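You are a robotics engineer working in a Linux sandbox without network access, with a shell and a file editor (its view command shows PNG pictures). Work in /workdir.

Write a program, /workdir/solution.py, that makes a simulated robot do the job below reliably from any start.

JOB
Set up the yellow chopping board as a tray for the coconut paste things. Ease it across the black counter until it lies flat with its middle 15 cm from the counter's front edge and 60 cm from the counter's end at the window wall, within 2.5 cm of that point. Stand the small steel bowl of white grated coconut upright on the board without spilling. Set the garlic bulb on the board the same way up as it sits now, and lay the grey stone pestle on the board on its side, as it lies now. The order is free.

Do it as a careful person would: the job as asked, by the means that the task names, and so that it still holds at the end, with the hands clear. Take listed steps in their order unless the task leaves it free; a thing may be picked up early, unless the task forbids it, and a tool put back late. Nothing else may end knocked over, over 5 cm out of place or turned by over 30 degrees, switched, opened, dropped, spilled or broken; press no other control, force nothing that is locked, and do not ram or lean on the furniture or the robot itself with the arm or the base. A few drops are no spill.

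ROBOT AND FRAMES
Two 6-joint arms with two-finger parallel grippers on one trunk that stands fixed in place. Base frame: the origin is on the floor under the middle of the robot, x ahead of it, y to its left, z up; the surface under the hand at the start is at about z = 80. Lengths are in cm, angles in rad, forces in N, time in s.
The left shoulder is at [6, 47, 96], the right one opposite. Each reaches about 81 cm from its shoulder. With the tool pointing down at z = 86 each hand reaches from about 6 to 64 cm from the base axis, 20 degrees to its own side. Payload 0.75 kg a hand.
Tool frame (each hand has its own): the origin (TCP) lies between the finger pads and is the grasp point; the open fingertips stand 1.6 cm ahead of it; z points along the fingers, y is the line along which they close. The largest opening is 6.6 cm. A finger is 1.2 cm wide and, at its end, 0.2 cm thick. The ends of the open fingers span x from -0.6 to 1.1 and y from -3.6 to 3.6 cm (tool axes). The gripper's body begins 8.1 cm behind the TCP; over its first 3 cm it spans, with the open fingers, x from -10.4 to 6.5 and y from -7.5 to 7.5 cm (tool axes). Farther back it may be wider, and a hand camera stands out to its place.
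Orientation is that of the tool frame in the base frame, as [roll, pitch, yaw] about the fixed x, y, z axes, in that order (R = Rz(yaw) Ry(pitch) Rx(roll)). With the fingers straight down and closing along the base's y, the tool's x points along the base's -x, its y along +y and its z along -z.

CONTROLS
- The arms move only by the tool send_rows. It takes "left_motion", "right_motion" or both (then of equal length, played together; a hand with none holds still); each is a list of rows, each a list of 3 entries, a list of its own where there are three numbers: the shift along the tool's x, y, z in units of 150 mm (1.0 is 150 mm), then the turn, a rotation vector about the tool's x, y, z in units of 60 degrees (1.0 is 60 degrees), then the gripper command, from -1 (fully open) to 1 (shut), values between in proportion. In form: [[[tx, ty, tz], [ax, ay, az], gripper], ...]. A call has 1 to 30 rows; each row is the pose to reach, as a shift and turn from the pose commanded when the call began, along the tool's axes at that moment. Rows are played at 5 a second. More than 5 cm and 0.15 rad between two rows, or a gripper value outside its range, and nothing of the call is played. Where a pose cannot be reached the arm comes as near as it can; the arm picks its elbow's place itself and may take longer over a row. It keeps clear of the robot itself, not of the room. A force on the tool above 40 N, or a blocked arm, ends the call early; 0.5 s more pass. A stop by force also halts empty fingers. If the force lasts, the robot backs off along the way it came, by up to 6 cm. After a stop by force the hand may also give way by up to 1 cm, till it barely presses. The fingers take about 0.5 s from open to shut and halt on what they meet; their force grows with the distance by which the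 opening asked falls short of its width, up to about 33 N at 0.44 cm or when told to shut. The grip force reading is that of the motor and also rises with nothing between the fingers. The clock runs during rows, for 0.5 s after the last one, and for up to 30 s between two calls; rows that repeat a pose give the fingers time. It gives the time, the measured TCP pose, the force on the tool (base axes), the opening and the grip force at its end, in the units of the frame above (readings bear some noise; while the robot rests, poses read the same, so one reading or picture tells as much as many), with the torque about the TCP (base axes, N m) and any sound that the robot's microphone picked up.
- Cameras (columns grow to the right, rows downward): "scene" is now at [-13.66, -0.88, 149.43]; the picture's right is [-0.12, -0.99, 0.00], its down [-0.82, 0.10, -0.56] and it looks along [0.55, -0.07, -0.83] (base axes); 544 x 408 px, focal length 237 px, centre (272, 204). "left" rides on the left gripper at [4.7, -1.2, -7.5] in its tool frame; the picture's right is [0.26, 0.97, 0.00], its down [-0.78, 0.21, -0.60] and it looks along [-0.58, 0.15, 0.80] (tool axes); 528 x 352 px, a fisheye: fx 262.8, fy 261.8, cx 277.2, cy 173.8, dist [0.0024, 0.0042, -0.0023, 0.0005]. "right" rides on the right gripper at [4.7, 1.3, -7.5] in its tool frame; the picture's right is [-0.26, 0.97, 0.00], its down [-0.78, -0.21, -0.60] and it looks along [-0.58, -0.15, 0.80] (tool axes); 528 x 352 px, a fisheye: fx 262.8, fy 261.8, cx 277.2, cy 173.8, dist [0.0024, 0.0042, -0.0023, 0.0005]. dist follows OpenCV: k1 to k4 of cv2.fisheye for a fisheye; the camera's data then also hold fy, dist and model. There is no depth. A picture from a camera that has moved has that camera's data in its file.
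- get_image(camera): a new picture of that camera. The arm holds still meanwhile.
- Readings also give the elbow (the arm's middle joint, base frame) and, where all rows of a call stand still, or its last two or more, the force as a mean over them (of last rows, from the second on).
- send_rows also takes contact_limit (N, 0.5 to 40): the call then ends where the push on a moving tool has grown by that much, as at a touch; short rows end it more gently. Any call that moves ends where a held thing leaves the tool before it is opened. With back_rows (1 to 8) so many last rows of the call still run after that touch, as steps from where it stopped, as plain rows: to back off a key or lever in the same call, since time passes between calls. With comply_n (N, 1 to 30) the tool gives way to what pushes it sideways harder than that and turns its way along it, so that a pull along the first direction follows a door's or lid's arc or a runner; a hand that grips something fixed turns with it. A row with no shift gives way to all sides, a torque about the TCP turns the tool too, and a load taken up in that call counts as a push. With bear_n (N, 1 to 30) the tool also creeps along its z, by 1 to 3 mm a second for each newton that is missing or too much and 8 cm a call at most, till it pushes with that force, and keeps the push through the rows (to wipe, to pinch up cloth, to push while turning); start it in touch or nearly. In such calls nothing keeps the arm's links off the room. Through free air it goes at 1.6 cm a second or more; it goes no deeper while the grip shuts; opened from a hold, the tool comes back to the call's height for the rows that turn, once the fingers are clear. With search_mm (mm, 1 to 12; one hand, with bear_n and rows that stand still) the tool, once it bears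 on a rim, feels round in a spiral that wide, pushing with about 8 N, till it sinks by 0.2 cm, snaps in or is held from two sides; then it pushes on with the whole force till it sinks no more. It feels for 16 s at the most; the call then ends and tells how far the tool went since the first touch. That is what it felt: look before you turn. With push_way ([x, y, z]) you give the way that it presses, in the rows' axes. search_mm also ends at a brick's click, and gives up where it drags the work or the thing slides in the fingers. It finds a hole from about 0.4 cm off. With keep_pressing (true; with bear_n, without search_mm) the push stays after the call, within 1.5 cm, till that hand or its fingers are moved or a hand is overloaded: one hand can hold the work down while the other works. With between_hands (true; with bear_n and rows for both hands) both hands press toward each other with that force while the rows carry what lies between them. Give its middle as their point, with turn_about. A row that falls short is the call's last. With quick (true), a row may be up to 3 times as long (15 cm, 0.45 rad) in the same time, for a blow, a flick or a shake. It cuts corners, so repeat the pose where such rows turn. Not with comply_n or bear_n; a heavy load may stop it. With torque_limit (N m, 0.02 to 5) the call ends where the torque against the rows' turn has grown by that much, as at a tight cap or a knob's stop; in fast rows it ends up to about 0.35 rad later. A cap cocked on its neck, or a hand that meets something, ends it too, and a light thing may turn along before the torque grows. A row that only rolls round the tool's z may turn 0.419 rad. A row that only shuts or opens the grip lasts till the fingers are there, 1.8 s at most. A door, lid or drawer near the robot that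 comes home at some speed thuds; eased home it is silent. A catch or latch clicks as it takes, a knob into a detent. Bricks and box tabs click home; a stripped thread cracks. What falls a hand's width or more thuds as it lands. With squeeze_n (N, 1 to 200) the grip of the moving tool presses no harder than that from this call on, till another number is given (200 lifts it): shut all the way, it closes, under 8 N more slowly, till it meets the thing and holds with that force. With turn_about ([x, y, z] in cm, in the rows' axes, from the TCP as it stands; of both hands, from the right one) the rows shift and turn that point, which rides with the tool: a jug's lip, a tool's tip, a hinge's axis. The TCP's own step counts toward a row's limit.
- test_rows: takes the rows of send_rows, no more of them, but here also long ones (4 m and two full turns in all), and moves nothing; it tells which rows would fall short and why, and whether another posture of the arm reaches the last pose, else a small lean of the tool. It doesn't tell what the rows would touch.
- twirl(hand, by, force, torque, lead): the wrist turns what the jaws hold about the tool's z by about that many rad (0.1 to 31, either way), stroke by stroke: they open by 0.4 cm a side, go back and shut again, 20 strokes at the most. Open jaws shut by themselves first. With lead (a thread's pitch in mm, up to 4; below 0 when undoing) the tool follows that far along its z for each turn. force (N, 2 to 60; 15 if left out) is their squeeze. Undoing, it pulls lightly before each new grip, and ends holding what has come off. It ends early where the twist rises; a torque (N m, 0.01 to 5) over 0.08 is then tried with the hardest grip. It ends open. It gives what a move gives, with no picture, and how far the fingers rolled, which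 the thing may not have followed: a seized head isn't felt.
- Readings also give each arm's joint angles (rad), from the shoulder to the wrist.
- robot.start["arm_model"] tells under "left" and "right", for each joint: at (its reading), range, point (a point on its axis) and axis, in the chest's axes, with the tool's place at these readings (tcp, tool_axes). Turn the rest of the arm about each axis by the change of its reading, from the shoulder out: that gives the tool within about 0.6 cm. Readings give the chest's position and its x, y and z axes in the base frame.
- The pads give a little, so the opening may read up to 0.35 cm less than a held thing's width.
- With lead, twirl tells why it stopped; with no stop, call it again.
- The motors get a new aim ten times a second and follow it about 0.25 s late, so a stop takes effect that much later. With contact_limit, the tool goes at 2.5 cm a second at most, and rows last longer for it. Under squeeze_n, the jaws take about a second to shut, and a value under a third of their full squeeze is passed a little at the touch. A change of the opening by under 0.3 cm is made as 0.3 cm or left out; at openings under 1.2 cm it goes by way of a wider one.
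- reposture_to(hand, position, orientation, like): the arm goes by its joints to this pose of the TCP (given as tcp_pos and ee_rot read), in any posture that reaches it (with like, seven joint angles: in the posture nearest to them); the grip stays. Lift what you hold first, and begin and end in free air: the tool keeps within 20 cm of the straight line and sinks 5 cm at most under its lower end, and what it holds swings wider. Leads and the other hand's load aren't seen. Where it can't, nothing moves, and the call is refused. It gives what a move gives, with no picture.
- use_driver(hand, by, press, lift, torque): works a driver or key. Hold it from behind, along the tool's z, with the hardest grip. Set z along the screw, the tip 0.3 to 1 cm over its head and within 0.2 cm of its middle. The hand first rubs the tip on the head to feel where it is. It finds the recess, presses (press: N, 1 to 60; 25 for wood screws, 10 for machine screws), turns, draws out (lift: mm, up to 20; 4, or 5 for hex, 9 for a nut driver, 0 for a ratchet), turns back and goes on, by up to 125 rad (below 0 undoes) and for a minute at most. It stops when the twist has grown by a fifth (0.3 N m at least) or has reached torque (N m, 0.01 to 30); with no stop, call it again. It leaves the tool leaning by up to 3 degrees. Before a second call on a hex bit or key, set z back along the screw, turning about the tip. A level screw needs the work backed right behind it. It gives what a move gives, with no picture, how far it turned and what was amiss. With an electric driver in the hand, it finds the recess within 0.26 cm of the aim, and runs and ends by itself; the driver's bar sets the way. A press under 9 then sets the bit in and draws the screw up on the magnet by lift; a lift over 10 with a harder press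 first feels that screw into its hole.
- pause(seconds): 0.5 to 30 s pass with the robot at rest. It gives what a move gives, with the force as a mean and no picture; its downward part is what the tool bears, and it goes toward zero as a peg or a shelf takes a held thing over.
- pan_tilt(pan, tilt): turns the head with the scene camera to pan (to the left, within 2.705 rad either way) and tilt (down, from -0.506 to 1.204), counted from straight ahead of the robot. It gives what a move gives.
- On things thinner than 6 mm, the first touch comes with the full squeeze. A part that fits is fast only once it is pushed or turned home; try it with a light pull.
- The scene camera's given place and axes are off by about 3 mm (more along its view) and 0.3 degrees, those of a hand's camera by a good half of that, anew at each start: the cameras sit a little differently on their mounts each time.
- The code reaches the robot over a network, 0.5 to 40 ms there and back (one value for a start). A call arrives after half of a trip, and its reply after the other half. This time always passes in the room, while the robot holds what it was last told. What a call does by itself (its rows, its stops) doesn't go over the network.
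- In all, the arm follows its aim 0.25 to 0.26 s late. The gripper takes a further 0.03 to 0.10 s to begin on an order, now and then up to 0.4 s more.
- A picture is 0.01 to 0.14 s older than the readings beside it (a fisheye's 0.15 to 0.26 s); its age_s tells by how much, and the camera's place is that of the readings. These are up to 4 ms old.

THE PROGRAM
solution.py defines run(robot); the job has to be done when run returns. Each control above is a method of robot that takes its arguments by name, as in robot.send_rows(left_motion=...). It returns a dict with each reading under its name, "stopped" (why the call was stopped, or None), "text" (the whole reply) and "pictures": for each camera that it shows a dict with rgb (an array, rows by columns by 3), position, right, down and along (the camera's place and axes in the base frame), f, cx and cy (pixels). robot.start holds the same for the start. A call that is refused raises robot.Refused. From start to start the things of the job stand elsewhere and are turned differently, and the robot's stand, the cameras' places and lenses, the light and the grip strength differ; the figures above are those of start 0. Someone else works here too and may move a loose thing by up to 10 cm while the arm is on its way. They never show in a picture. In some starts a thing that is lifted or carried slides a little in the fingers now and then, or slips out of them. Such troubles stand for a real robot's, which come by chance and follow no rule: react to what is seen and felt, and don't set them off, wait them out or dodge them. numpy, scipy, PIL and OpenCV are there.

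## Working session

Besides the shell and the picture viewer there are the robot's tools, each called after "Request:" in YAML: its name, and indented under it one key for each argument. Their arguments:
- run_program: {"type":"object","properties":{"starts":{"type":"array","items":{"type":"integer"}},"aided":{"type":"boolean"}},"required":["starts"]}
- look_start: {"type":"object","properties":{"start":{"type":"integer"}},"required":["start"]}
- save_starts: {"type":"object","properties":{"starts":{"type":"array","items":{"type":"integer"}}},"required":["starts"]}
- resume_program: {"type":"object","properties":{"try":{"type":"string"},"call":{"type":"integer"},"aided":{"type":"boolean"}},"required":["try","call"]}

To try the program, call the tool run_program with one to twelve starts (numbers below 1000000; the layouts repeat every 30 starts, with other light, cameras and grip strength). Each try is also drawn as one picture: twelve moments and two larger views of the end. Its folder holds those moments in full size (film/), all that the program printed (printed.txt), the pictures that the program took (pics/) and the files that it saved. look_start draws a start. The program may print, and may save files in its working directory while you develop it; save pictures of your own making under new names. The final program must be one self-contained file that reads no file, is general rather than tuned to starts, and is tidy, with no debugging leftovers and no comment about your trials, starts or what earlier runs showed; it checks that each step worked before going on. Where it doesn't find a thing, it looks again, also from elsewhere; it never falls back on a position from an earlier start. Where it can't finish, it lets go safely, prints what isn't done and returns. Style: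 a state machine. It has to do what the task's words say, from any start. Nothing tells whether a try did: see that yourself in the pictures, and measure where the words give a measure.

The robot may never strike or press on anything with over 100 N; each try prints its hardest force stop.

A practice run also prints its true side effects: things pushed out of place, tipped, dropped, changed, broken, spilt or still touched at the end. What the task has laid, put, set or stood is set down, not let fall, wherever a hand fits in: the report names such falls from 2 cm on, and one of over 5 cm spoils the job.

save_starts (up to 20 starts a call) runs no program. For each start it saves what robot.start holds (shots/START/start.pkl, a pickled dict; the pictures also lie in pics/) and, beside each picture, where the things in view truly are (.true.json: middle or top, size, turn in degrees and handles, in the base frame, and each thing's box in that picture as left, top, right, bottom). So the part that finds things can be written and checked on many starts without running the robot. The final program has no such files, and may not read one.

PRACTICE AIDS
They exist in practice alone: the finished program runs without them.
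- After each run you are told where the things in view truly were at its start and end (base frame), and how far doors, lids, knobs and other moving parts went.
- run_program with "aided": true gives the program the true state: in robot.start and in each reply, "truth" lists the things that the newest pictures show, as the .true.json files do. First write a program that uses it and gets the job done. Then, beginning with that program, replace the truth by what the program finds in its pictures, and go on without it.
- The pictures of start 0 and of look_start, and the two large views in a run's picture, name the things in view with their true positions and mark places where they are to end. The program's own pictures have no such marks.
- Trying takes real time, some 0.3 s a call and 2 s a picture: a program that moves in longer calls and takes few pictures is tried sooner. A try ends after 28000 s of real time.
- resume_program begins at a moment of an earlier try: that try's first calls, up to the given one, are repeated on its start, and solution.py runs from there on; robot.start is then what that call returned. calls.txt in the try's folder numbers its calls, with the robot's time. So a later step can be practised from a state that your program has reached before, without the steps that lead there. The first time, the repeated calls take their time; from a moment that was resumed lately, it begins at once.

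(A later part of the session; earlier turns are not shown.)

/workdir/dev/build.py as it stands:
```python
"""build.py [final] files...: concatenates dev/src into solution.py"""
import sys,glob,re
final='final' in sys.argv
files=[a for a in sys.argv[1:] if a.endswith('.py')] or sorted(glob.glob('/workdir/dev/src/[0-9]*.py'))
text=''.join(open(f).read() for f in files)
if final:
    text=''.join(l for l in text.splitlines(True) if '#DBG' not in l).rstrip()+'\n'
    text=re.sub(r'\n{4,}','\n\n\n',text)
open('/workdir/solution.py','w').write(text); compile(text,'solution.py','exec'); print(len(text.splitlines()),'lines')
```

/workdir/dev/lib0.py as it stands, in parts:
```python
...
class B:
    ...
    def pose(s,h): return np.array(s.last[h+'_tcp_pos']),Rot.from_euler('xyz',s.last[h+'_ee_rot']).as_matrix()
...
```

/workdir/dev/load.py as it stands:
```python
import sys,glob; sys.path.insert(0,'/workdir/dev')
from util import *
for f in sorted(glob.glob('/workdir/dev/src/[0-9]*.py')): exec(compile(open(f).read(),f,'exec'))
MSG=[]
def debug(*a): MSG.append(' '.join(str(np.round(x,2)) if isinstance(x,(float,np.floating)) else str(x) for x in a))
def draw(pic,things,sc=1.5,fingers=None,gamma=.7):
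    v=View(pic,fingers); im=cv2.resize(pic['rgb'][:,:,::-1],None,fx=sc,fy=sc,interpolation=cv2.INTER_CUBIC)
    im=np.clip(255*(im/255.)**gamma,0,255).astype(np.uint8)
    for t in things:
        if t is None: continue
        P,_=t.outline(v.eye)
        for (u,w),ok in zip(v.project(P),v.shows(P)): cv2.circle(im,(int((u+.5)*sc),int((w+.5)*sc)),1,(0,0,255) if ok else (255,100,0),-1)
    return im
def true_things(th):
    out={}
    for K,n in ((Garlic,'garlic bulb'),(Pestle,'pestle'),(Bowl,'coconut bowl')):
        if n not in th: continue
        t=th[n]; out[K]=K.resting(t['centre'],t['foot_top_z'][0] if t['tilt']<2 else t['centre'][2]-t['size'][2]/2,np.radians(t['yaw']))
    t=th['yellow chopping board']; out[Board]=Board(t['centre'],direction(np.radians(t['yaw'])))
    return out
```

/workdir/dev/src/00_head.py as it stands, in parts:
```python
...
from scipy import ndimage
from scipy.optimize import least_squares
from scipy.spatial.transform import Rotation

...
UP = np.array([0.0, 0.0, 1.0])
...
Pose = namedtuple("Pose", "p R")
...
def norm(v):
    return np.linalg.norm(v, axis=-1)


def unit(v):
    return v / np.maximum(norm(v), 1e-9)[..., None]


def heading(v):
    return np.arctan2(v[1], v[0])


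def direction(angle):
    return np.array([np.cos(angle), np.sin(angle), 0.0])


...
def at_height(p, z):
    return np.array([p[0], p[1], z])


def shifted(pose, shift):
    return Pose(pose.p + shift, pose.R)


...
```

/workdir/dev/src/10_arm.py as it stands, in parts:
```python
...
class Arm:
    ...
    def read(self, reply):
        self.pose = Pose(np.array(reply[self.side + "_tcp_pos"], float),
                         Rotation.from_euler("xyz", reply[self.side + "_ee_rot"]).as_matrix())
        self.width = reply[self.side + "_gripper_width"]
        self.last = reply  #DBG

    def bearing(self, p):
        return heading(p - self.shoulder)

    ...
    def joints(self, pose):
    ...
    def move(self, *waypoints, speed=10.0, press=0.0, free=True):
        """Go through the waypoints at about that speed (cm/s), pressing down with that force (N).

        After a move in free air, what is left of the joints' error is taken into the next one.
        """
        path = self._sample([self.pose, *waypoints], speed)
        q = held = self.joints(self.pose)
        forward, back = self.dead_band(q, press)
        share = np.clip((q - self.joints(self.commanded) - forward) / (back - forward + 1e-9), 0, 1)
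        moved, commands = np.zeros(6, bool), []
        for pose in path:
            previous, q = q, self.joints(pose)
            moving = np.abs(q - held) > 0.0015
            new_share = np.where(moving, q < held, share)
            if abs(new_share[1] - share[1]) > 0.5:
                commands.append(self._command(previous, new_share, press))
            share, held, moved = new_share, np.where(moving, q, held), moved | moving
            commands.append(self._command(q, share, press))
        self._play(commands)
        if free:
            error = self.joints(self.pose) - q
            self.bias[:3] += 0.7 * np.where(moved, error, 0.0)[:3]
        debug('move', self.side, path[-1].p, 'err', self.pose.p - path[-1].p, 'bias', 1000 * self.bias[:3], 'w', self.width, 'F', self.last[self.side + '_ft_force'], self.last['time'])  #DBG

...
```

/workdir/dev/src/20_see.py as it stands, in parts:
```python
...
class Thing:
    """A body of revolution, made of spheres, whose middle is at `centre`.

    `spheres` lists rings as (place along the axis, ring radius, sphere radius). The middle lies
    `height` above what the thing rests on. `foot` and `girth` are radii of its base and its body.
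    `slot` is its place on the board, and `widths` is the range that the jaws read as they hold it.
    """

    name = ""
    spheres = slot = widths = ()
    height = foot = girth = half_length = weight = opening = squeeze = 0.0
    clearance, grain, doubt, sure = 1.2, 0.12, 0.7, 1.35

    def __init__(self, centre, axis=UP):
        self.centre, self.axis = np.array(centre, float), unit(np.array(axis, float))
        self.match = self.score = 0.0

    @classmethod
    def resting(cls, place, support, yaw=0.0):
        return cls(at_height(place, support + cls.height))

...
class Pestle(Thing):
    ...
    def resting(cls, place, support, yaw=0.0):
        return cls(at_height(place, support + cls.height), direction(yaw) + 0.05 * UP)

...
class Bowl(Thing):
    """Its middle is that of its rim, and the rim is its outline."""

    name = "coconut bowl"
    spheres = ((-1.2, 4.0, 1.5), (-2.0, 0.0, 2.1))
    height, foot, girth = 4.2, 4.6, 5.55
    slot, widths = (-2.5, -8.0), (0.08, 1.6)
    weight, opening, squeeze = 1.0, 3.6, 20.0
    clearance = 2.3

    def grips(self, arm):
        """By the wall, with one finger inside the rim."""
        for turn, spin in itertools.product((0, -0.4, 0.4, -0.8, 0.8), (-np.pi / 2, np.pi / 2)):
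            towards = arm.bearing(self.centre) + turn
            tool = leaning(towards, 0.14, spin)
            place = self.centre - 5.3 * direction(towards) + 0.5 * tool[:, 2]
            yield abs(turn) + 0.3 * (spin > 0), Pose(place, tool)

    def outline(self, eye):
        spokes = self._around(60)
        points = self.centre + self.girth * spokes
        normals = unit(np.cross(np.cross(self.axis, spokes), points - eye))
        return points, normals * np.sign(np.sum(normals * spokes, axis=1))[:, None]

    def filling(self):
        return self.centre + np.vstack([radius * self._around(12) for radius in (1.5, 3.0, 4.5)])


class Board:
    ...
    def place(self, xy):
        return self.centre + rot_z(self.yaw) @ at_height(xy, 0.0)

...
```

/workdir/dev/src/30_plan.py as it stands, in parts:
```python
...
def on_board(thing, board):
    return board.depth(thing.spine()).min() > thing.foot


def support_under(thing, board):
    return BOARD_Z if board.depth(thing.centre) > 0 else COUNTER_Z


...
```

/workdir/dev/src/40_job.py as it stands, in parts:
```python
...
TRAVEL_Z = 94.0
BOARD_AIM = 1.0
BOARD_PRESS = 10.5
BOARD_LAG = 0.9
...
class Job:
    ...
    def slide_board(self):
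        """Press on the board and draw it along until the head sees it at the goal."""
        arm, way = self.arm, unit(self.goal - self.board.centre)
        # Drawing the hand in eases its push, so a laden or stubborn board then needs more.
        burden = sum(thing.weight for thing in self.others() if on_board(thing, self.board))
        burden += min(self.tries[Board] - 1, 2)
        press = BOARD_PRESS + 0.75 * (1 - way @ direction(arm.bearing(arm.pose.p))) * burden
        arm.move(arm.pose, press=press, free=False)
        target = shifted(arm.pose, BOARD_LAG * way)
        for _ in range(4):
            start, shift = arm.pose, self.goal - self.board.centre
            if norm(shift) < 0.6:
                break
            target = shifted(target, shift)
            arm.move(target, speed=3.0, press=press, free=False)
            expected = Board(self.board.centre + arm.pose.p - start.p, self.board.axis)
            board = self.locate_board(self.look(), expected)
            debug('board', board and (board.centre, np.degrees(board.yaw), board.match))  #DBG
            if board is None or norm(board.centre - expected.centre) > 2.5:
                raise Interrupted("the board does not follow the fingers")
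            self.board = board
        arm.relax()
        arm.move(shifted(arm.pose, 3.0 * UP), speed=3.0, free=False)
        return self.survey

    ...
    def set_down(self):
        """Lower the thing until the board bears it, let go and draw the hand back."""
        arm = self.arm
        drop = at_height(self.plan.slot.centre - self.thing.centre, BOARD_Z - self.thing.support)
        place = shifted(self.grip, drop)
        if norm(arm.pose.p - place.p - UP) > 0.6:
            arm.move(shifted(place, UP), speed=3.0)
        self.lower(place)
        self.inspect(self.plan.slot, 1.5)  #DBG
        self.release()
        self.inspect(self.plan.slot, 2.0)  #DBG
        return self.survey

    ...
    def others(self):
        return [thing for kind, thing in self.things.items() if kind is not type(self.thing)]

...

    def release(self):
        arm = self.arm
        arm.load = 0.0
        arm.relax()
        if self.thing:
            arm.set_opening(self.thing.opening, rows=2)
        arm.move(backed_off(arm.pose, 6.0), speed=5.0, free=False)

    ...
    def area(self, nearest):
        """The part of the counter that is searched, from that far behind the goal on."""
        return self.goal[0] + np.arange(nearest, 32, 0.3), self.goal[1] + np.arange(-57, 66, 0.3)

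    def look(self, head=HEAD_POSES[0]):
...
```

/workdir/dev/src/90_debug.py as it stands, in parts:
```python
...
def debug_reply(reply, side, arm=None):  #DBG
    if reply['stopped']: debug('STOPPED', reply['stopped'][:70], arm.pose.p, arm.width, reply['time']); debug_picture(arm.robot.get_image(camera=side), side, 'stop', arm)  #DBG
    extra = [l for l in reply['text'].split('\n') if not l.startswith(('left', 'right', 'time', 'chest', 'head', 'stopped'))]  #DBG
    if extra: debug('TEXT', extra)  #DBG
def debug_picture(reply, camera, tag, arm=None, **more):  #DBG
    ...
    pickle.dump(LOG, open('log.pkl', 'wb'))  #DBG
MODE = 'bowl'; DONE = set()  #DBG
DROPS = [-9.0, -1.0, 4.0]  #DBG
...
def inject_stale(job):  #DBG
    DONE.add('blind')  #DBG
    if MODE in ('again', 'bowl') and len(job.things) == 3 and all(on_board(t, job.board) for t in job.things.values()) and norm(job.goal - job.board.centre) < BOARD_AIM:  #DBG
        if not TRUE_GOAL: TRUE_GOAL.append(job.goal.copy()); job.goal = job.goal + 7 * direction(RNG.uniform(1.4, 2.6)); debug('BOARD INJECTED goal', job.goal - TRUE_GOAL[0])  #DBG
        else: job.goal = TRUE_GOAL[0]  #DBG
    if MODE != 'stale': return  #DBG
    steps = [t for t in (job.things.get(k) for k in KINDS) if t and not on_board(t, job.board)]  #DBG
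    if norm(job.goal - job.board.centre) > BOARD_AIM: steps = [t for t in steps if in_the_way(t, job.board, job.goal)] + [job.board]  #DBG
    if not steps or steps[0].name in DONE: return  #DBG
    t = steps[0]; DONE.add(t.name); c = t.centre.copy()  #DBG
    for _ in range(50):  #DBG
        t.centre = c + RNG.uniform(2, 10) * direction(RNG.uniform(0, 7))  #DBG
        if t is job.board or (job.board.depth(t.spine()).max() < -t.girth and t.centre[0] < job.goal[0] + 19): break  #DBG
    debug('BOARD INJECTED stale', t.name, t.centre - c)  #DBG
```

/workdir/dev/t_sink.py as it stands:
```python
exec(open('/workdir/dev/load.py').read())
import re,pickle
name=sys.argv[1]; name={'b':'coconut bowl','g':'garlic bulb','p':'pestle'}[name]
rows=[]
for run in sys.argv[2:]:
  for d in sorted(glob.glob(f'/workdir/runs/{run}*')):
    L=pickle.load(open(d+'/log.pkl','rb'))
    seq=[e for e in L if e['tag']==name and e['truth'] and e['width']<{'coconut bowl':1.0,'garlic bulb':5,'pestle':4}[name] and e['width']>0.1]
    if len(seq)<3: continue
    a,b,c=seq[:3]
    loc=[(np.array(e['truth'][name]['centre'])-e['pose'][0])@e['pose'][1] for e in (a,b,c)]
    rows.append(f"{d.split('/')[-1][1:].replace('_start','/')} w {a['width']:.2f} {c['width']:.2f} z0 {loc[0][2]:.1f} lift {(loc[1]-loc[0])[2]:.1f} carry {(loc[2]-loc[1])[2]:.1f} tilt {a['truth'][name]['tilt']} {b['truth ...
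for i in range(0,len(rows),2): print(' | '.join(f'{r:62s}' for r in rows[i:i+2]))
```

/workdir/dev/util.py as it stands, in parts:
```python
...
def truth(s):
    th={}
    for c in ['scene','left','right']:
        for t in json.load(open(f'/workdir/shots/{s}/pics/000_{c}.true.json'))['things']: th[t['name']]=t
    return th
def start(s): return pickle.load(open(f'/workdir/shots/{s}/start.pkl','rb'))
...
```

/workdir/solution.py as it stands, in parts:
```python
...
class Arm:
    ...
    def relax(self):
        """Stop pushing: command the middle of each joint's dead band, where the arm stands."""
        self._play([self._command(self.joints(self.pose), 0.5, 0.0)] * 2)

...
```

```bash
cd /workdir/dev; python - <<'E'
def sub(path, a, b, n=1):
    s=open(path).read(); assert s.count(a)>=1,(path,a); open(path,'w').write(s.replace(a,b)) 
P='src/20_see.py'
sub(P,'''    weight, opening, squeeze = 1.0, 3.6, 20.0
    clearance = 2.3
''','''    weight, opening, squeeze = 1.0, 3.6, 35.0
    clearance = 2.1
''')
P='src/40_job.py'
sub(P,'BOARD_AIM = 1.0','BOARD_AIM = 1.2')
sub(P,'''        arm, way = self.arm, unit(self.goal - self.board.centre)
        # Drawing the hand in eases its push, so a laden or stubborn board then needs more.
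        burden = sum(thing.weight for thing in self.others() if on_board(thing, self.board))
        burden += min(self.tries[Board] - 1, 2)
        press = BOARD_PRESS + 0.75 * (1 - way @ direction(arm.bearing(arm.pose.p))) * burden
        arm.move(arm.pose, press=press, free=False)
        target = shifted(arm.pose, BOARD_LAG * way)
''','''        arm = self.arm
        burden = sum(thing.weight for thing in self.others() if on_board(thing, self.board))
        burden += min(self.tries[Board] - 1, 2)
        arm.move(arm.pose, press=BOARD_PRESS, free=False)
        target = shifted(arm.pose, BOARD_LAG * unit(self.goal - self.board.centre))
''')
sub(P,'''            target = shifted(target, shift)
''','''            # Drawing the hand in eases its push, so a laden or stubborn board then needs more.
            inward = max(-unit(shift) @ direction(arm.bearing(start.p)), 0.0)
            target, press = shifted(target, shift), BOARD_PRESS + 1.2 * inward * burden
''')
P='src/90_debug.py'
sub(P,"MODE = 'bowl'","MODE = 'goal'")
sub(P,"('again', 'bowl')","('again', 'bowl', 'goal')")
sub(P,"if extra: debug","if extra and reply['stopped']: debug")
sub(P,"RNG.uniform(1.4, 2.6)","RNG.uniform(1.2, 3.4)")
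E
python build.py
```

```text
1189 lines
```

Request:
run_program:
  starts: [67,75,71,44,5]
  aided: true

```text
start 67: the program ran to its end; ended at 206 s after 130 calls; force stops 0; side effects: none; picture: runs/017_start67/film.png
truly, at the start (base frame, cm): yellow chopping board middle [33.8, 3.3, 80.4], turned 0.0 degrees; counter front strip top [38.0, 40.0, 80.0], turned -90.0 degrees; coconut bowl middle [43.6, -31.0, 82.1], turned -103.0 degrees; garlic bulb middle [55.4, 10.4, 82.1], turned 115.0 degrees; pestle middle [35.5, 38.3, 81.9], turned -116.0 degrees; right burner knob middle [65.7, 20.6, 86.8], turned to 0.0 degrees (shut 0.0, open 180.0); serving spoon middle [54.2, 30.0, 81.1], turned 86.0 degrees; trivet middle [35.2, -49.0, 80.9], turned -90.0 degrees; green plastic basin middle [70.7, -7.5, 85.6], turned -90.0 degrees
truly, at the end (base frame, cm): yellow chopping board middle [40.4, -5.4, 80.4], turned 1.0 degrees; counter front strip top [38.0, 40.0, 80.0], turned -90.0 degrees; coconut bowl middle [38.7, -11.9, 83.0], turned -68.0 degrees; garlic bulb middle [46.2, -5.3, 83.0], turned 118.0 degrees; pestle middle [40.2, 3.6, 82.8], turned -179.0 degrees; trivet middle [35.2, -49.0, 80.9], turned -90.0 degrees; blender plug middle [55.0, -63.8, 96.0], turned -180.0 degrees; serving spoon middle [54.2, 30.0, 81.1], turned 86.0 degrees; blender speed dial middle [65.7, -46.0, 88.5], turned to 0.0 degrees (shut 0.0, open 120.0); left burner knob middle [65.7, 55.0, 86.8], turned to 0.0 degrees (shut 0.0, open 180.0); blender cord middle [64.6, -58.7, 82.4]; grocery cupboard drawer middle [54.3, -40.0, 67.8], slid to 0.0 (shut 0.0, open 59.5); small steel bowl middle [72.1, 43.4, 93.3], turned -90.0 degrees;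 wooden spatula middle [72.4, 53.9, 99.5], turned 39.0 degrees; blender jug middle [75.0, -48.5, 105.3], turned -90.0 degrees
truly, parts that move: right burner knob turns from 0 (shut) to 180 (open) degrees: 0 at the start, 0 to 0 on the way, 0 at the end; left burner knob turns from 0 (shut) to 180 (open) degrees: 0 at the start, 0 to 0 on the way, 0 at the end; blender speed dial turns from 0 (shut) to 120 (open) degrees: 0 at the start, 0 to 0 on the way, 0 at the end; grocery cupboard drawer slides from 0 (shut) to 595 (open) mm: 0 at the start, 0 to 0 on the way, 0 at the end; right vessel cupboard door turns from 0 (shut) to 108 (open) degrees: 0 at the start, 0 to 0 on the way, 0 at the end
The tray is set.

start 75: the program ran to its end; ended at 193 s after 127 calls; force stops 0; side effects: none; picture: runs/017_start75/film.png
truly, at the start (base frame, cm): yellow chopping board middle [33.6, 4.9, 80.4], turned 0.0 degrees; counter front strip top [38.0, 40.0, 80.0], turned -90.0 degrees; coconut bowl middle [35.3, -29.3, 82.1], turned -118.0 degrees; garlic bulb middle [49.2, 5.1, 82.1], turned -129.0 degrees; pestle middle [41.6, 31.2, 81.9], turned -157.0 degrees; right burner knob middle [65.7, 20.6, 86.8], turned to 0.0 degrees (shut 0.0, open 180.0); serving spoon middle [54.7, 30.0, 81.1], turned 86.0 degrees
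truly, at the end (base frame, cm): yellow chopping board middle [40.3, -4.9, 80.4], turned 1.0 degrees; counter front strip top [38.0, 40.0, 80.0], turned -90.0 degrees; coconut bowl middle [39.6, -13.6, 83.0], turned -98.0 degrees; garlic bulb middle [46.5, -4.4, 83.0], turned -135.0 degrees; pestle middle [41.1, 3.6, 82.8], turned -179.0 degrees; trivet middle [35.7, -49.0, 80.9], turned -90.0 degrees; blender plug middle [55.0, -63.8, 96.0], turned 180.0 degrees; serving spoon middle [54.7, 30.0, 81.1], turned 86.0 degrees; blender speed dial middle [65.7, -46.0, 88.5], turned to 0.0 degrees (shut 0.0, open 120.0); left burner knob middle [65.7, 55.0, 86.8], turned to 0.0 degrees (shut 0.0, open 180.0); blender cord middle [64.6, -58.7, 82.4]; grocery cupboard drawer middle [54.3, -40.0, 67.8], slid to 0.0 (shut 0.0, open 59.5); small steel bowl middle [72.1, 43.4, 93.3], turned -90.0 degrees; wooden spatula middle [72.4, 53.9, 99.5], turned 39.0 degrees; blender jug middle [75.0, -48.5, 105.3], turned -90.0 degrees
truly, parts that move: right burner knob turns from 0 (shut) to 180 (open) degrees: 0 at the start, 0 to 0 on the way, 0 at the end; left burner knob turns from 0 (shut) to 180 (open) degrees: 0 at the start, 0 to 0 on the way, 0 at the end; blender speed dial turns from 0 (shut) to 120 (open) degrees: 0 at the start, 0 to 0 on the way, 0 at the end; grocery cupboard drawer slides from 0 (shut) to 595 (open) mm: 0 at the start, 0 to 0 on the way, 0 at the end
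The tray is set.

start 71: the program ran to its end; ended at 224 s after 147 calls; force stops 0; side effects: none; picture: runs/017_start71/film.png
truly, at the start (base frame, cm): yellow chopping board middle [34.8, 2.8, 80.4], turned 0.0 degrees; counter front strip top [38.0, 40.0, 80.0], turned -90.0 degrees; coconut bowl middle [39.1, -30.9, 82.1], turned 7.0 degrees; garlic bulb middle [52.6, -0.4, 82.1], turned -145.0 degrees; pestle middle [42.9, 30.4, 81.9], turned -80.0 degrees; serving spoon middle [52.7, 30.0, 81.1], turned 86.0 degrees; right burner knob middle [65.7, 20.6, 86.8], turned to 0.0 degrees (shut 0.0, open 180.0)
truly, at the end (base frame, cm): yellow chopping board middle [39.9, -4.7, 80.4], turned 1.0 degrees; counter front strip top [38.0, 40.0, 80.0], turned -90.0 degrees; coconut bowl middle [38.2, -12.3, 83.0], turned 39.0 degrees; garlic bulb middle [46.0, -3.0, 83.0], turned -150.0 degrees; pestle middle [39.1, 4.7, 82.7], turned 1.0 degrees; trivet middle [33.7, -49.0, 80.9], turned -90.0 degrees; blender plug middle [55.0, -63.8, 96.0], turned -180.0 degrees; serving spoon middle [52.7, 30.0, 81.1], turned 86.0 degrees; blender speed dial middle [65.7, -46.0, 88.5], turned to 0.0 degrees (shut 0.0, open 120.0); left burner knob middle [65.7, 55.0, 86.8], turned to 0.0 degrees (shut 0.0, open 180.0); blender cord middle [64.6, -58.7, 82.4]; small steel bowl middle [72.1, 43.4, 93.3], turned -90.0 degrees; grocery cupboard drawer middle [54.3, -40.0, 67.8], slid to 0.0 (shut 0.0, open 59.5); wooden spatula middle [72.4, 53.9, 99.5], turned 39.0 degrees; blender jug middle [75.0, -48.5, 105.3], turned -90.0 degrees
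truly, parts that move: right burner knob turns from 0 (shut) to 180 (open) degrees: 0 at the start, 0 to 0 on the way, 0 at the end; left burner knob turns from 0 (shut) to 180 (open) degrees: 0 at the start, 0 to 0 on the way, 0 at the end; grocery cupboard drawer slides from 0 (shut) to 595 (open) mm: 0 at the start, 0 to 0 on the way, 0 at the end; blender speed dial turns from 0 (shut) to 120 (open) degrees: 0 at the start, 0 to 0 on the way, 0 at the end
carry: stopped in row 15 (left hand): the held thing left the tool; the commanded pose is now the measured one
The tray is set.

start 44: the program ran to its end; ended at 229 s after 156 calls; force stops 0; side effects: none; picture: runs/017_start44/film.png
truly, at the start (base frame, cm): yellow chopping board middle [37.3, 0.9, 80.4], turned 0.0 degrees; counter front strip top [38.0, 40.0, 80.0], turned -90.0 degrees; coconut bowl middle [54.1, -33.9, 82.1], turned 156.0 degrees; garlic bulb middle [54.1, 1.5, 82.1], turned -159.0 degrees; pestle middle [44.5, 36.3, 81.9], turned -112.0 degrees; serving spoon middle [54.2, 30.0, 81.1], turned 86.0 degrees; right burner knob middle [65.7, 20.6, 86.8], turned to 0.0 degrees (shut 0.0, open 180.0); trivet middle [35.2, -49.0, 80.9], turned -90.0 degrees
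truly, at the end (base frame, cm): yellow chopping board middle [39.0, -4.6, 80.4], turned -1.0 degrees; counter front strip top [38.0, 40.0, 80.0], turned -90.0 degrees; coconut bowl middle [38.3, -13.0, 83.0], turned -176.0 degrees; garlic bulb middle [45.2, -6.5, 83.0], turned -151.0 degrees; pestle middle [40.2, 3.9, 82.8], turned 177.0 degrees; trivet middle [35.2, -49.0, 80.9], turned -90.0 degrees; blender plug middle [55.0, -63.8, 96.0], turned 180.0 degrees; serving spoon middle [54.2, 30.0, 81.1], turned 86.0 degrees; blender speed dial middle [65.7, -46.0, 88.5], turned to 0.0 degrees (shut 0.0, open 120.0); left burner knob middle [65.7, 55.0, 86.8], turned to 0.0 degrees (shut 0.0, open 180.0); blender cord middle [64.6, -58.7, 82.4]; grocery cupboard drawer middle [54.3, -40.0, 67.8], slid to 0.0 (shut 0.0, open 59.5); small steel bowl middle [72.1, 43.4, 93.3], turned -90.0 degrees; wooden spatula middle [72.4, 53.9, 99.5], turned 39.0 degrees; blender jug middle [75.0, -48.5, 105.3], turned -90.0 degrees
truly, parts that move: right burner knob turns from 0 (shut) to 180 (open) degrees: 0 at the start, 0 to 0 on the way, 0 at the end; left burner knob turns from 0 (shut) to 180 (open) degrees: 0 at the start, 0 to 0 on the way, 0 at the end; blender speed dial turns from 0 (shut) to 120 (open) degrees: 0 at the start, 0 to 0 on the way, 0 at the end; grocery cupboard drawer slides from 0 (shut) to 595 (open) mm: 0 at the start, 0 to 0 on the way, 0 at the end
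The tray is set.

start 5: the program ran to its end; ended at 227 s after 149 calls; force stops 0; side effects: none; picture: runs/017_start5/film.png
truly, at the start (base frame, cm): yellow chopping board middle [33.7, -12.5, 80.4], turned 0.0 degrees; counter front strip top [38.0, 40.0, 80.0], turned -90.0 degrees; coconut bowl middle [55.8, -27.6, 82.1], turned 78.0 degrees; garlic bulb middle [53.1, -11.9, 82.1], turned -180.0 degrees; pestle middle [30.3, 24.3, 81.9], turned 134.0 degrees; trivet middle [35.7, -49.0, 80.9], turned -90.0 degrees; right burner knob middle [65.7, 20.6, 86.8], turned to 0.0 degrees (shut 0.0, open 180.0)
truly, at the end (base frame, cm): yellow chopping board middle [39.6, -5.3, 80.4], turned -7.0 degrees; counter front strip top [38.0, 40.0, 80.0], turned -90.0 degrees; coconut bowl middle [37.4, -13.3, 83.0], turned 100.0 degrees; garlic bulb middle [46.3, -6.4, 83.0], turned -179.0 degrees; pestle middle [41.5, 2.7, 82.8], turned 173.0 degrees; trivet middle [35.7, -49.0, 80.9], turned -90.0 degrees; blender plug middle [55.0, -63.8, 96.0], turned 180.0 degrees; serving spoon middle [54.7, 30.0, 81.1], turned 86.0 degrees; blender speed dial middle [65.7, -46.0, 88.5], turned to 0.0 degrees (shut 0.0, open 120.0); left burner knob middle [65.7, 55.0, 86.8], turned to 0.0 degrees (shut 0.0, open 180.0); blender cord middle [64.6, -58.7, 82.4]; grocery cupboard drawer middle [54.3, -40.0, 67.8], slid to 0.0 (shut 0.0, open 59.5); small steel bowl middle [72.1, 43.4, 93.3], turned -90.0 degrees; wooden spatula middle [72.4, 53.9, 99.5], turned 39.0 degrees; blender jug middle [75.0, -48.5, 105.3], turned -90.0 degrees
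truly, parts that move: right burner knob turns from 0 (shut) to 180 (open) degrees: 0 at the start, 0 to 0 on the way, 0 at the end; left burner knob turns from 0 (shut) to 180 (open) degrees: 0 at the start, 0 to 0 on the way, 0 at the end; blender speed dial turns from 0 (shut) to 120 (open) degrees: 0 at the start, 0 to 0 on the way, 0 at the end; grocery cupboard drawer slides from 0 (shut) to 595 (open) mm: 0 at the start, 0 to 0 on the way, 0 at the end
carry: stopped in row 8 (left hand): the held thing left the tool; the commanded pose is now the measured one
The tray is set.
```

```bash
cd /workdir/dev; python summ.py 017 | cut -c1-160; python t_slide.py 017; python t_sink.py b 017; for s in 71 5; do grep -B4 -A1 "^STOPPED" ../runs/017_start$s/notes.txt | grep -v ^cand | cut -c1-200; done
```

```text
017_start5 GSCPPSS Fmax33 minm g0.98 b0.82 p0.82 | board [-0.4 -0.3] y-7 g[6.8 -0.3]t0/1 b[-1.2 -8.2]t0/3 p[0.9 8.2]t0/1
     STOPPED stopped in row 8 (left hand): the held thing left the tool; the comman [31.8  20.52 85.01] 0.0 120.1
     TROUBLE carry stopped in row 8 (left hand): the held thing left the tool; the commanded pose is now the measured one
     BOARD INJECTED goal [-6.91 -1.12  0.  ]
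017_start44 GSCPSSC Fmax33 minm g0.96 b0.81 p0.80 | board [-1.  0.4] y-1 g[6.2 -1.8]t0/1 b[-0.6 -8.4]t0/3 p[1.1 8.5]t0/3
     BOARD INJECTED goal [-4.49  5.37  0.  ]
017_start67 GSCPSS Fmax35 minm g0.94 b0.83 p0.84 | board [0.4 -0.4] y1 g[5.8 -0. ]t0/3 b[-1.8 -6.5]t0/3 p[-0. 9.]t0/4
     BOARD INJECTED goal [-2.54  6.52  0.  ]
017_start71 GSCPPSS Fmax37 minm g0.75 b0.80 p0.79 | board [-0.1 0.3] y1 g[6.1 1.6]t0/1 b[-1.8 -7.6]t0/2 p[-0.6 9.4]t54/55
     STOPPED stopped in row 15 (left hand): the held thing left the tool; the comma [41.59 19.14 84.85] 0.0 121.8
     TROUBLE carry stopped in row 15 (left hand): the held thing left the tool; the commanded pose is now the measured one
     BOARD INJECTED goal [-1.88  6.74  0.  ]
017_start75 GSCPSS Fmax35 minm g0.98 b0.77 p0.82 | board [0.3 0.1] y1 g[6.2 0.4]t0/0 b[-0.9 -8.7]t0/2 p[0.9 8.5]t0/4
     BOARD INJECTED goal [-2.94  6.35  0.  ]
017_start44 r out -0.66 load g   tool [ 1.7 -6.5] slip [-0.1 -0.4] dyaw 0 F [ 8.9 19.9  8.4] match 0.76
017_start44 r out  0.30 load gcp tool [-2.9  4.4] slip [-0.1  0.2] dyaw -1 F [ -3.6 -24.3  19.6] match 0.55
017_start44 r out -0.41 load gcp tool [ 3.8 -5.7] slip [ 0.4 -1.2] dyaw 0 F [ 6.8 20.5 12.8] match 0.51
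017_start5 r out  1.00 load g   tool [6.7 7.8] slip [-0. -0.] dyaw 1 F [-17.9 -19.4  20.5] match 0.80
017_start5 l out -0.46 load gcp tool [-7.  -0.8] slip [-0.9  0.5] dyaw -11 F [ 16.2 -15.   11.6] match 0.47
017_start5 l out  0.40 load gcp tool [6.4 0.4] slip [0.1 0.1] dyaw 5 F [-15.4  12.3  18.1] match 0.50
017_start67 r out -0.45 load g   tool [ 6.1 -8.8] slip [-0.2 -0. ] dyaw -1 F [ 7.6 16.   7.1] match 0.74
017_start67 l out -0.98 load gcp tool [-3.3  7.3] slip [-0.2  0. ] dyaw 0 F [ 10.9 -18.   15.1] match 0.57
017_start67 l out  0.98 load gcp tool [ 3.3 -7.2] slip [0.2 0. ] dyaw 2 F [-12.3  24.5  21.3] match 0.56
017_start71 r out -0.52 load g   tool [ 4.4 -7.8] slip [-0.  -0.4] dyaw 0 F [ 1.6 12.7 10. ] match 0.71
017_start71 l out -0.96 load gcp tool [-2.2  7.4] slip [-0.2  0. ] dyaw 1 F [  9.6 -19.7  13.2] match 0.59
017_start71 l out  0.97 load gcp tool [ 2.7 -7.4] slip [0.1 0.1] dyaw 0 F [-11.4  27.5  21.8] match 0.54
017_start75 r out -0.52 load g   tool [  5.8 -10. ] slip [ 0.1 -0.4] dyaw 0 F [ 6.5 17.4  8.9] match 0.83
017_start75 l out -0.99 load gcp tool [-3.3  6.9] slip [-0.   0.2] dyaw -6 F [ 10.7 -20.8  14.8] match 0.50
017_start75 l out  1.00 load gcp tool [ 3.8 -6.9] slip [ 0. -0.] dyaw 6 F [-13.6  24.8  21.1] match 0.42
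17/44 w 0.27 0.20 z0 2.4 lift 1.2 carry -0.1 tilt 0 3 2        | 17/5 w 0.21 0.21 z0 2.4 lift 0.1 carry 0.1 tilt 1 1 2         
17/67 w 0.32 0.32 z0 2.3 lift -0.1 carry 0.1 tilt 2 3 3        | 17/71 w 0.21 0.20 z0 2.6 lift 0.2 carry -0.0 tilt 1 1 1       
17/75 w 0.22 0.20 z0 2.5 lift 0.6 carry 0.5 tilt 1 2 2        
PIC 31 scene scene yell[39.2, -4.6, 80.4]y0t0 garl[45.2, -2.9, 83.0]y-151t0 pest[42.9, 30.2, 84.3]y-80t1 coco[37.3, -12.1, 83.0]y39t0
board (array([38.71, -4.25, 80.9 ]), np.float64(0.420634386701596), np.float64(0.8571842441171067))
STOPPED stopped in row 15 (left hand): the held thing left the tool; the comma [41.59 19.14 84.85] 0.0 121.8
PIC 32 left stop yell[39.2, -4.6, 80.4]y0t0 garl[45.2, -2.9, 83.0]y-151t0 pest[41.2, 22.4, 81.9]y-46t0 coco[37.3, -12.1, 83.0]y39t0
PIC 32 scene scene yell[40.4, -4.7, 80.4]y1t0 garl[47.1, -4.9, 83.0]y-172t0 pest[30.4, 24.0, 84.1]y135t1 coco[39.1, -12.8, 83.0]y108t0
board (array([40.64, -5.02, 80.9 ]), np.float64(0.3534064113974564), np.float64(0.8298925250863124))
STOPPED stopped in row 8 (left hand): the held thing left the tool; the comman [31.8  20.52 85.01] 0.0 120.1
PIC 33 left stop yell[40.4, -4.7, 80.4]y1t0 garl[47.1, -4.9, 83.0]y-172t0 pest[31.8, 21.9, 81.9]y140t0 coco[39.1, -12.8, 83.0]y108t0
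```

```bash
cd /workdir/dev; grep -A32 "^STOPPED" ../runs/017_start71/notes.txt | grep -v ^cand | sed -E 's/yell\[[^ ]* [^ ]* [^ ]* garl\[[^ ]* [^ ]* [^ ]* //; s/ coco\[.*//' | cut -c1-200; echo; grep -A75 "INJECTED goal" ../runs/017_start44/notes.txt | grep -E "^(survey|plan|PIC|STATE [ct])" | cut -c1-200 | tail -8
```

```text
STOPPED stopped in row 15 (left hand): the held thing left the tool; the comma [41.59 19.14 84.85] 0.0 121.8
PIC 32 left stop pest[41.2, 22.4, 81.9]y-46t0
TROUBLE carry stopped in row 15 (left hand): the held thing left the tool; the commanded pose is now the measured one
STATE recover
move left [40.82 19.64 90.92] err [ 0.32 -0.22  1.07] bias [ 1.23 -0.03  3.21] w 6.0 F [-1.8, 1.4, -9.3] 126.6
STATE survey
move left [41.14 19.42 94.  ] err [ 0.1  -0.15  0.94] bias [ 1.23 -0.03  3.21] w 6.0 F [-2.4, 1.7, -10.3] 128.2
move left [ 32.02  47.   102.01] err [ 0.02 -0.06  0.46] bias [  8.16 -11.78   2.75] w 6.0 F [0.5, 0.0, -9.4] 131.1
PIC 33 scene scene pest[42.5, 23.7, 81.9]y-46t54
survey (array([38.73, -4.28]), np.float64(0.4)) [('coco', array([ 36.32, -11.74]), 1.86), ('pest', array([41.76, 23.98]), 1.83), ('garl', array([45.04, -2.46]), 1.88)]
STATE choose
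plan pestle ('left', np.float64(0.30993504405550304), array([-0.07,  9.  ,  1.65]), 82.10000000000001)
STATE approach
move left [41.73 24.02 89.07] err [-0.1   0.11  0.04] bias [-0.78 -2.95  3.26] w 6.0 F [4.0, -1.9, 7.4] 136.6
PIC 34 left pestle pest[42.5, 23.7, 81.9]y-46t54
inspect pestle [42.14 24.25 81.89] d [0.37 0.26 0.24] ax [ 0.69 -0.72  0.01] m 0.98 local [0.78 0.41 7.19]
move left [42.43 23.93 86.15] err [-0.02  0.07 -0.16] bias [-0.79 -2.23  6.5 ] w 6.0 F [-2.8, 1.1, 3.2] 138.8
PIC 35 left pestle pest[42.5, 23.7, 81.9]y-46t54
inspect pestle [42.09 23.93 81.82] d [-0.05 -0.32 -0.07] ax [ 0.69 -0.72 -0.01] m 0.96 local [ 0.79 -0.28  4.1 ]
move left [42.78 23.21 82.32] err [-0.01  0.16 -0.11] bias [ 1.43 -0.81  6.5 ] w 6.0 F [-3.7, 3.4, 5.3] 141.2
PIC 36 left pestle pest[42.5, 23.7, 81.9]y-46t54
inspect pestle [42.11 23.47 81.5 ] d [-0.03 -0.78 -0.38] ax [ 0.68 -0.73 -0.01] m 0.86 local [ 0.63 -0.41  0.62]
move left [42.79 22.74 82.  ] err [ 0.21 -0.12  0.13] bias [1.88 0.11 1.55] w 6.0 F [-12.8, 8.3, 3.3] 142.6
STATE take
gripped 2.96
PIC 37 left pestle pest[42.4, 23.5, 81.9]y-46t53
inspect pestle [42.12 23.2  81.62] d [ 0.01 -0.27  0.11] ax [ 0.68 -0.74 -0.  ] m 0.79 local [ 1.24 -0.23  0.32]
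move left [43.09 22.5  84.23] err [ 0.11 -0.12  0.15] bias [1.88 0.11 1.55] w 2.96 F [-1.8, 0.1, -12.5] 146.1
STATE carry
PIC 38 left pestle pest[42.4, 23.4, 84.1]y-46t53

PIC 46 scene scene yell[39.0, -4.6, 80.4]y-1t0 garl[45.2, -6.5, 83.0]y-151t0 pest[40.2, 3.9, 82.8]y177t0 coco[37.9, -15.3, 83.0]y175t0
survey (array([39.63, -4.7 ]), np.float64(-1.4)) [('coco', array([ 38.02, -15.66]), 1.65), ('pest', array([41.31,  3.58]), 1.67), ('garl', array([46.2 , -6.85]), 1.96)]
STATE choose
plan coconut bowl ('right', np.float64(0.14703038909016244), array([-2.19, -7.95,  4.2 ]), 83.0)
PIC 47 right coconut bowl yell[39.0, -4.6, 80.4]y-1t0 garl[45.2, -6.5, 83.0]y-151t0 pest[40.2, 3.9, 82.8]y177t0 coco[37.9, -15.3, 83.0]y175t0
PIC 48 right coconut bowl yell[39.0, -4.6, 80.4]y-1t0 garl[45.2, -6.5, 83.0]y-151t0 pest[40.2, 3.9, 82.8]y177t0 coco[37.9, -15.3, 83.0]y175t0
PIC 49 right coconut bowl yell[39.0, -4.6, 80.4]y-1t0 garl[45.2, -6.5, 83.0]y-151t0 pest[40.2, 3.9, 82.8]y177t0 coco[37.9, -15.3, 83.0]y175t0
STATE take
```

```bash
cd /workdir/dev; cat > t_moved.py <<'E'
exec(open('/workdir/dev/load.py').read())
import pickle
n=0
for d in sorted(glob.glob('/workdir/runs/01[0-9]*')+glob.glob('/workdir/runs/02[0-9]*')):
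    try: L=pickle.load(open(d+'/log.pkl','rb'))
    except Exception: continue
    s=int(d.split('start')[-1]); n+=1
    if not L or not L[0]['truth']: continue
    T0={k:np.array(v.get('centre',v.get('top'))) for k,v in L[0]['truth'].items()}
    try:
        for k,v in truth(s%30).items():
            c=np.array(v.get('centre',v.get('top')))
            if k in T0 and norm(c-T0[k])>1: print(d[-12:],'start->first',k,c,T0[k])
    except Exception: pass
    touched=set(); seen={}
    for i,e in enumerate(L):
        if e['tag'] in ('garlic bulb','pestle','coconut bowl') and e['width']<5 and not (e['tag']=='coconut bowl' and e['width']>2): touched.add(e['tag'])
        for k,v in e['truth'].items():
            c=np.array(v.get('centre',v.get('top')))
            if k in seen and k not in touched and k!='yellow chopping board' and norm(c-seen[k])>1: print(d[-12:],i,k,seen[k],c)
            seen[k]=c
print(n)
E
python t_moved.py | head -30
```

```text
44
```

```bash
cd /workdir/dev; python - <<'E'
def sub(path, a, b, n=1):
    s=open(path).read(); assert s.count(a)>=1,(path,a); open(path,'w').write(s.replace(a,b)) 
P='src/40_job.py'
sub(P,'''    def release(self):
        arm = self.arm
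        arm.load = 0.0
        arm.relax()
        if self.thing:
''','''    def release(self):
        """Let go and draw back. Empty fingers stay shut, so as not to sweep what lies by them."""
        arm = self.arm
        arm.load = 0.0
        arm.relax()
        if self.thing and arm.width > 0.05:
''')
sub(P,'''        """The part of the counter that is searched, from that far behind the goal on."""
        return self.goal[0] + np.arange(nearest, 32, 0.3), self.goal[1] + np.arange(-57, 66, 0.3)
''','''        """The x and y values of the counter that is searched; x begins `nearest` from the goal."""
        return self.goal[0] + np.arange(nearest, 32, 0.3), self.goal[1] + np.arange(-57, 66, 0.3)
''')
P='src/20_see.py'
sub(P,'''    """A body of revolution, made of spheres, whose middle is at `centre`.

    `spheres` lists rings as (place along the axis, ring radius, sphere radius). The middle lies
    `height` above what the thing rests on. `foot` and `girth` are radii of its base and its body.
    `slot` is its place on the board, and `widths` is the range that the jaws read as they hold it.
    """

    name = ""
    spheres = slot = widths = ()
    height = foot = girth = half_length = weight = opening = squeeze = 0.0
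    clearance, grain, doubt, sure = 1.2, 0.12, 0.7, 1.35
''','''    """A body of revolution, made of spheres, whose middle is at `centre`."""

    name = ""
    spheres = ()         # rings of spheres: (place along the axis, ring radius, sphere radius)
    height = 0.0         # of its middle over what it rests on
    foot = girth = 0.0   # the radii of its base and of its body
    half_length = 0.0    # for a long thing that lies on its side
    weight = 0.0         # N
    slot = ()            # its preferred place, in the board's axes
    opening = 0.0        # of the jaws as they come to it
    widths = ()          # the range that the jaws read as they hold it
    squeeze = 0.0        # N
    clearance = 1.2      # over the board as it is carried
    grain = 0.12         # the size of its surface's pattern, which is blurred away
    doubt = 0.7          # a shift in the fingers is believed from this size on
    sure = 1.35          # the score from which a find needs no second look
''')
P='src/90_debug.py'
sub(P,"MODE = 'goal'","MODE = ''")
E
python build.py final; cd /workdir; python -m pyflakes solution.py 2>&1 | head; awk 'length>100{print FILENAME": "FNR": "length}' solution.py; grep -n -i -E "debug|truth|inject|start [0-9]|DBG" solution.py; cd dev; python build.py
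```

```text
1108 lines
python3.13: No module named pyflakes
solution.py: 205: 101
solution.py: 484: 103
solution.py: 513: 101
solution.py: 814: 101
solution.py: 961: 101
1195 lines
```

```bash
cd /workdir/dev; python - <<'E'
def sub(path, a, b, n=1):
    s=open(path).read(); assert s.count(a)>=1,(path,a); open(path,'w').write(s.replace(a,b)) 
sub('src/10_arm.py','''        share = np.clip((q - self.joints(self.commanded) - forward) / (back - forward + 1e-9), 0, 1)''','''        share = np.clip((q - self.joints(self.commanded) - forward) / (back - forward + 1e-9), 0, 1)''')
E
python build.py final; cd /workdir; for n in 205 484 513 814 961; do sed -n ${n}p solution.py; done
python - <<'E'
import ast,collections
src=open('/workdir/solution.py').read(); t=ast.parse(src)
used=collections.Counter()
for n in ast.walk(t):
    if isinstance(n,ast.Name) and isinstance(n.ctx,ast.Load): used[n.id]+=1
    if isinstance(n,ast.Attribute) and isinstance(n.ctx,ast.Load): used[n.attr]+=1
for n in ast.walk(t):
    names=[]
    if isinstance(n,(ast.FunctionDef,ast.ClassDef)): names=[n.name]
    if isinstance(n,ast.Name) and isinstance(n.ctx,ast.Store): names=[n.id]
    if isinstance(n,ast.Attribute) and isinstance(n.ctx,ast.Store): names=[n.attr]
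    if isinstance(n,ast.alias): names=[n.asname or n.name]
    for x in names:
        if not used[x] and x not in('_','__init__'): print('unused',x,n.lineno)
E
```

```text
1108 lines
        """Clear the scene camera's view. The last step is absolute, so the command is known anew."""
        return cv2.GaussianBlur(image, (0, 0), max(size * self.focal[0] / norm(place - self.eye), 0.3))
    """The shift across the line of sight that lays the thing's outline best on the image's edges."""
    return Pose(at_height(place, np.clip(place[2], grip.p[2] - 0.2, grip.p[2] + 0.4)), turn @ grip.R)
        self.thing = thing.resting(seen.centre, support_under(thing, self.board), heading(seen.axis))
unused least_squares 13
```

```bash
cd /workdir/dev; python - <<'E'
def sub(path, a, b, n=1):
    s=open(path).read(); assert s.count(a)>=1,(path,a); open(path,'w').write(s.replace(a,b)) 
sub('src/00_head.py','from scipy.optimize import least_squares\n','')
sub('src/10_arm.py','''"""Clear the scene camera's view. The last step is absolute, so the command is known anew."""''','''"""Clear the head's view. The last step is absolute, so the command is known anew."""''')
sub('src/20_see.py','''        return cv2.GaussianBlur(image, (0, 0), max(size * self.focal[0] / norm(place - self.eye), 0.3))
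''','''        pixels = size * self.focal[0] / norm(place - self.eye)
        return cv2.GaussianBlur(image, (0, 0), max(pixels, 0.3))
''')
sub('src/20_see.py','''"""The shift across the line of sight that lays the thing's outline best on the image's edges."""''','''"""The shift across the line of sight that lays the thing's outline best on the edges."""''')
sub('src/30_plan.py','''    return Pose(at_height(place, np.clip(place[2], grip.p[2] - 0.2, grip.p[2] + 0.4)), turn @ grip.R)''','''    place[2] = np.clip(place[2], grip.p[2] - 0.2, grip.p[2] + 0.4)
    return Pose(place, turn @ grip.R)''')
sub('src/40_job.py','''        self.thing = thing.resting(seen.centre, support_under(thing, self.board), heading(seen.axis))
        self.grip, arm.load = arm.pose, thing.weight
        lifted = shifted(arm.pose, (self.plan.carry_z - self.thing.support) * UP)
        arm.move(lifted, speed=2.5, free=False)
''','''        support = support_under(thing, self.board)
        self.thing = thing.resting(seen.centre, support, heading(seen.axis))
        self.grip, arm.load = arm.pose, thing.weight
        arm.move(shifted(arm.pose, (self.plan.carry_z - support) * UP), speed=2.5, free=False)
''')
E
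grep -n least_squares *.py | head -3; python build.py
```

```text
1196 lines
```

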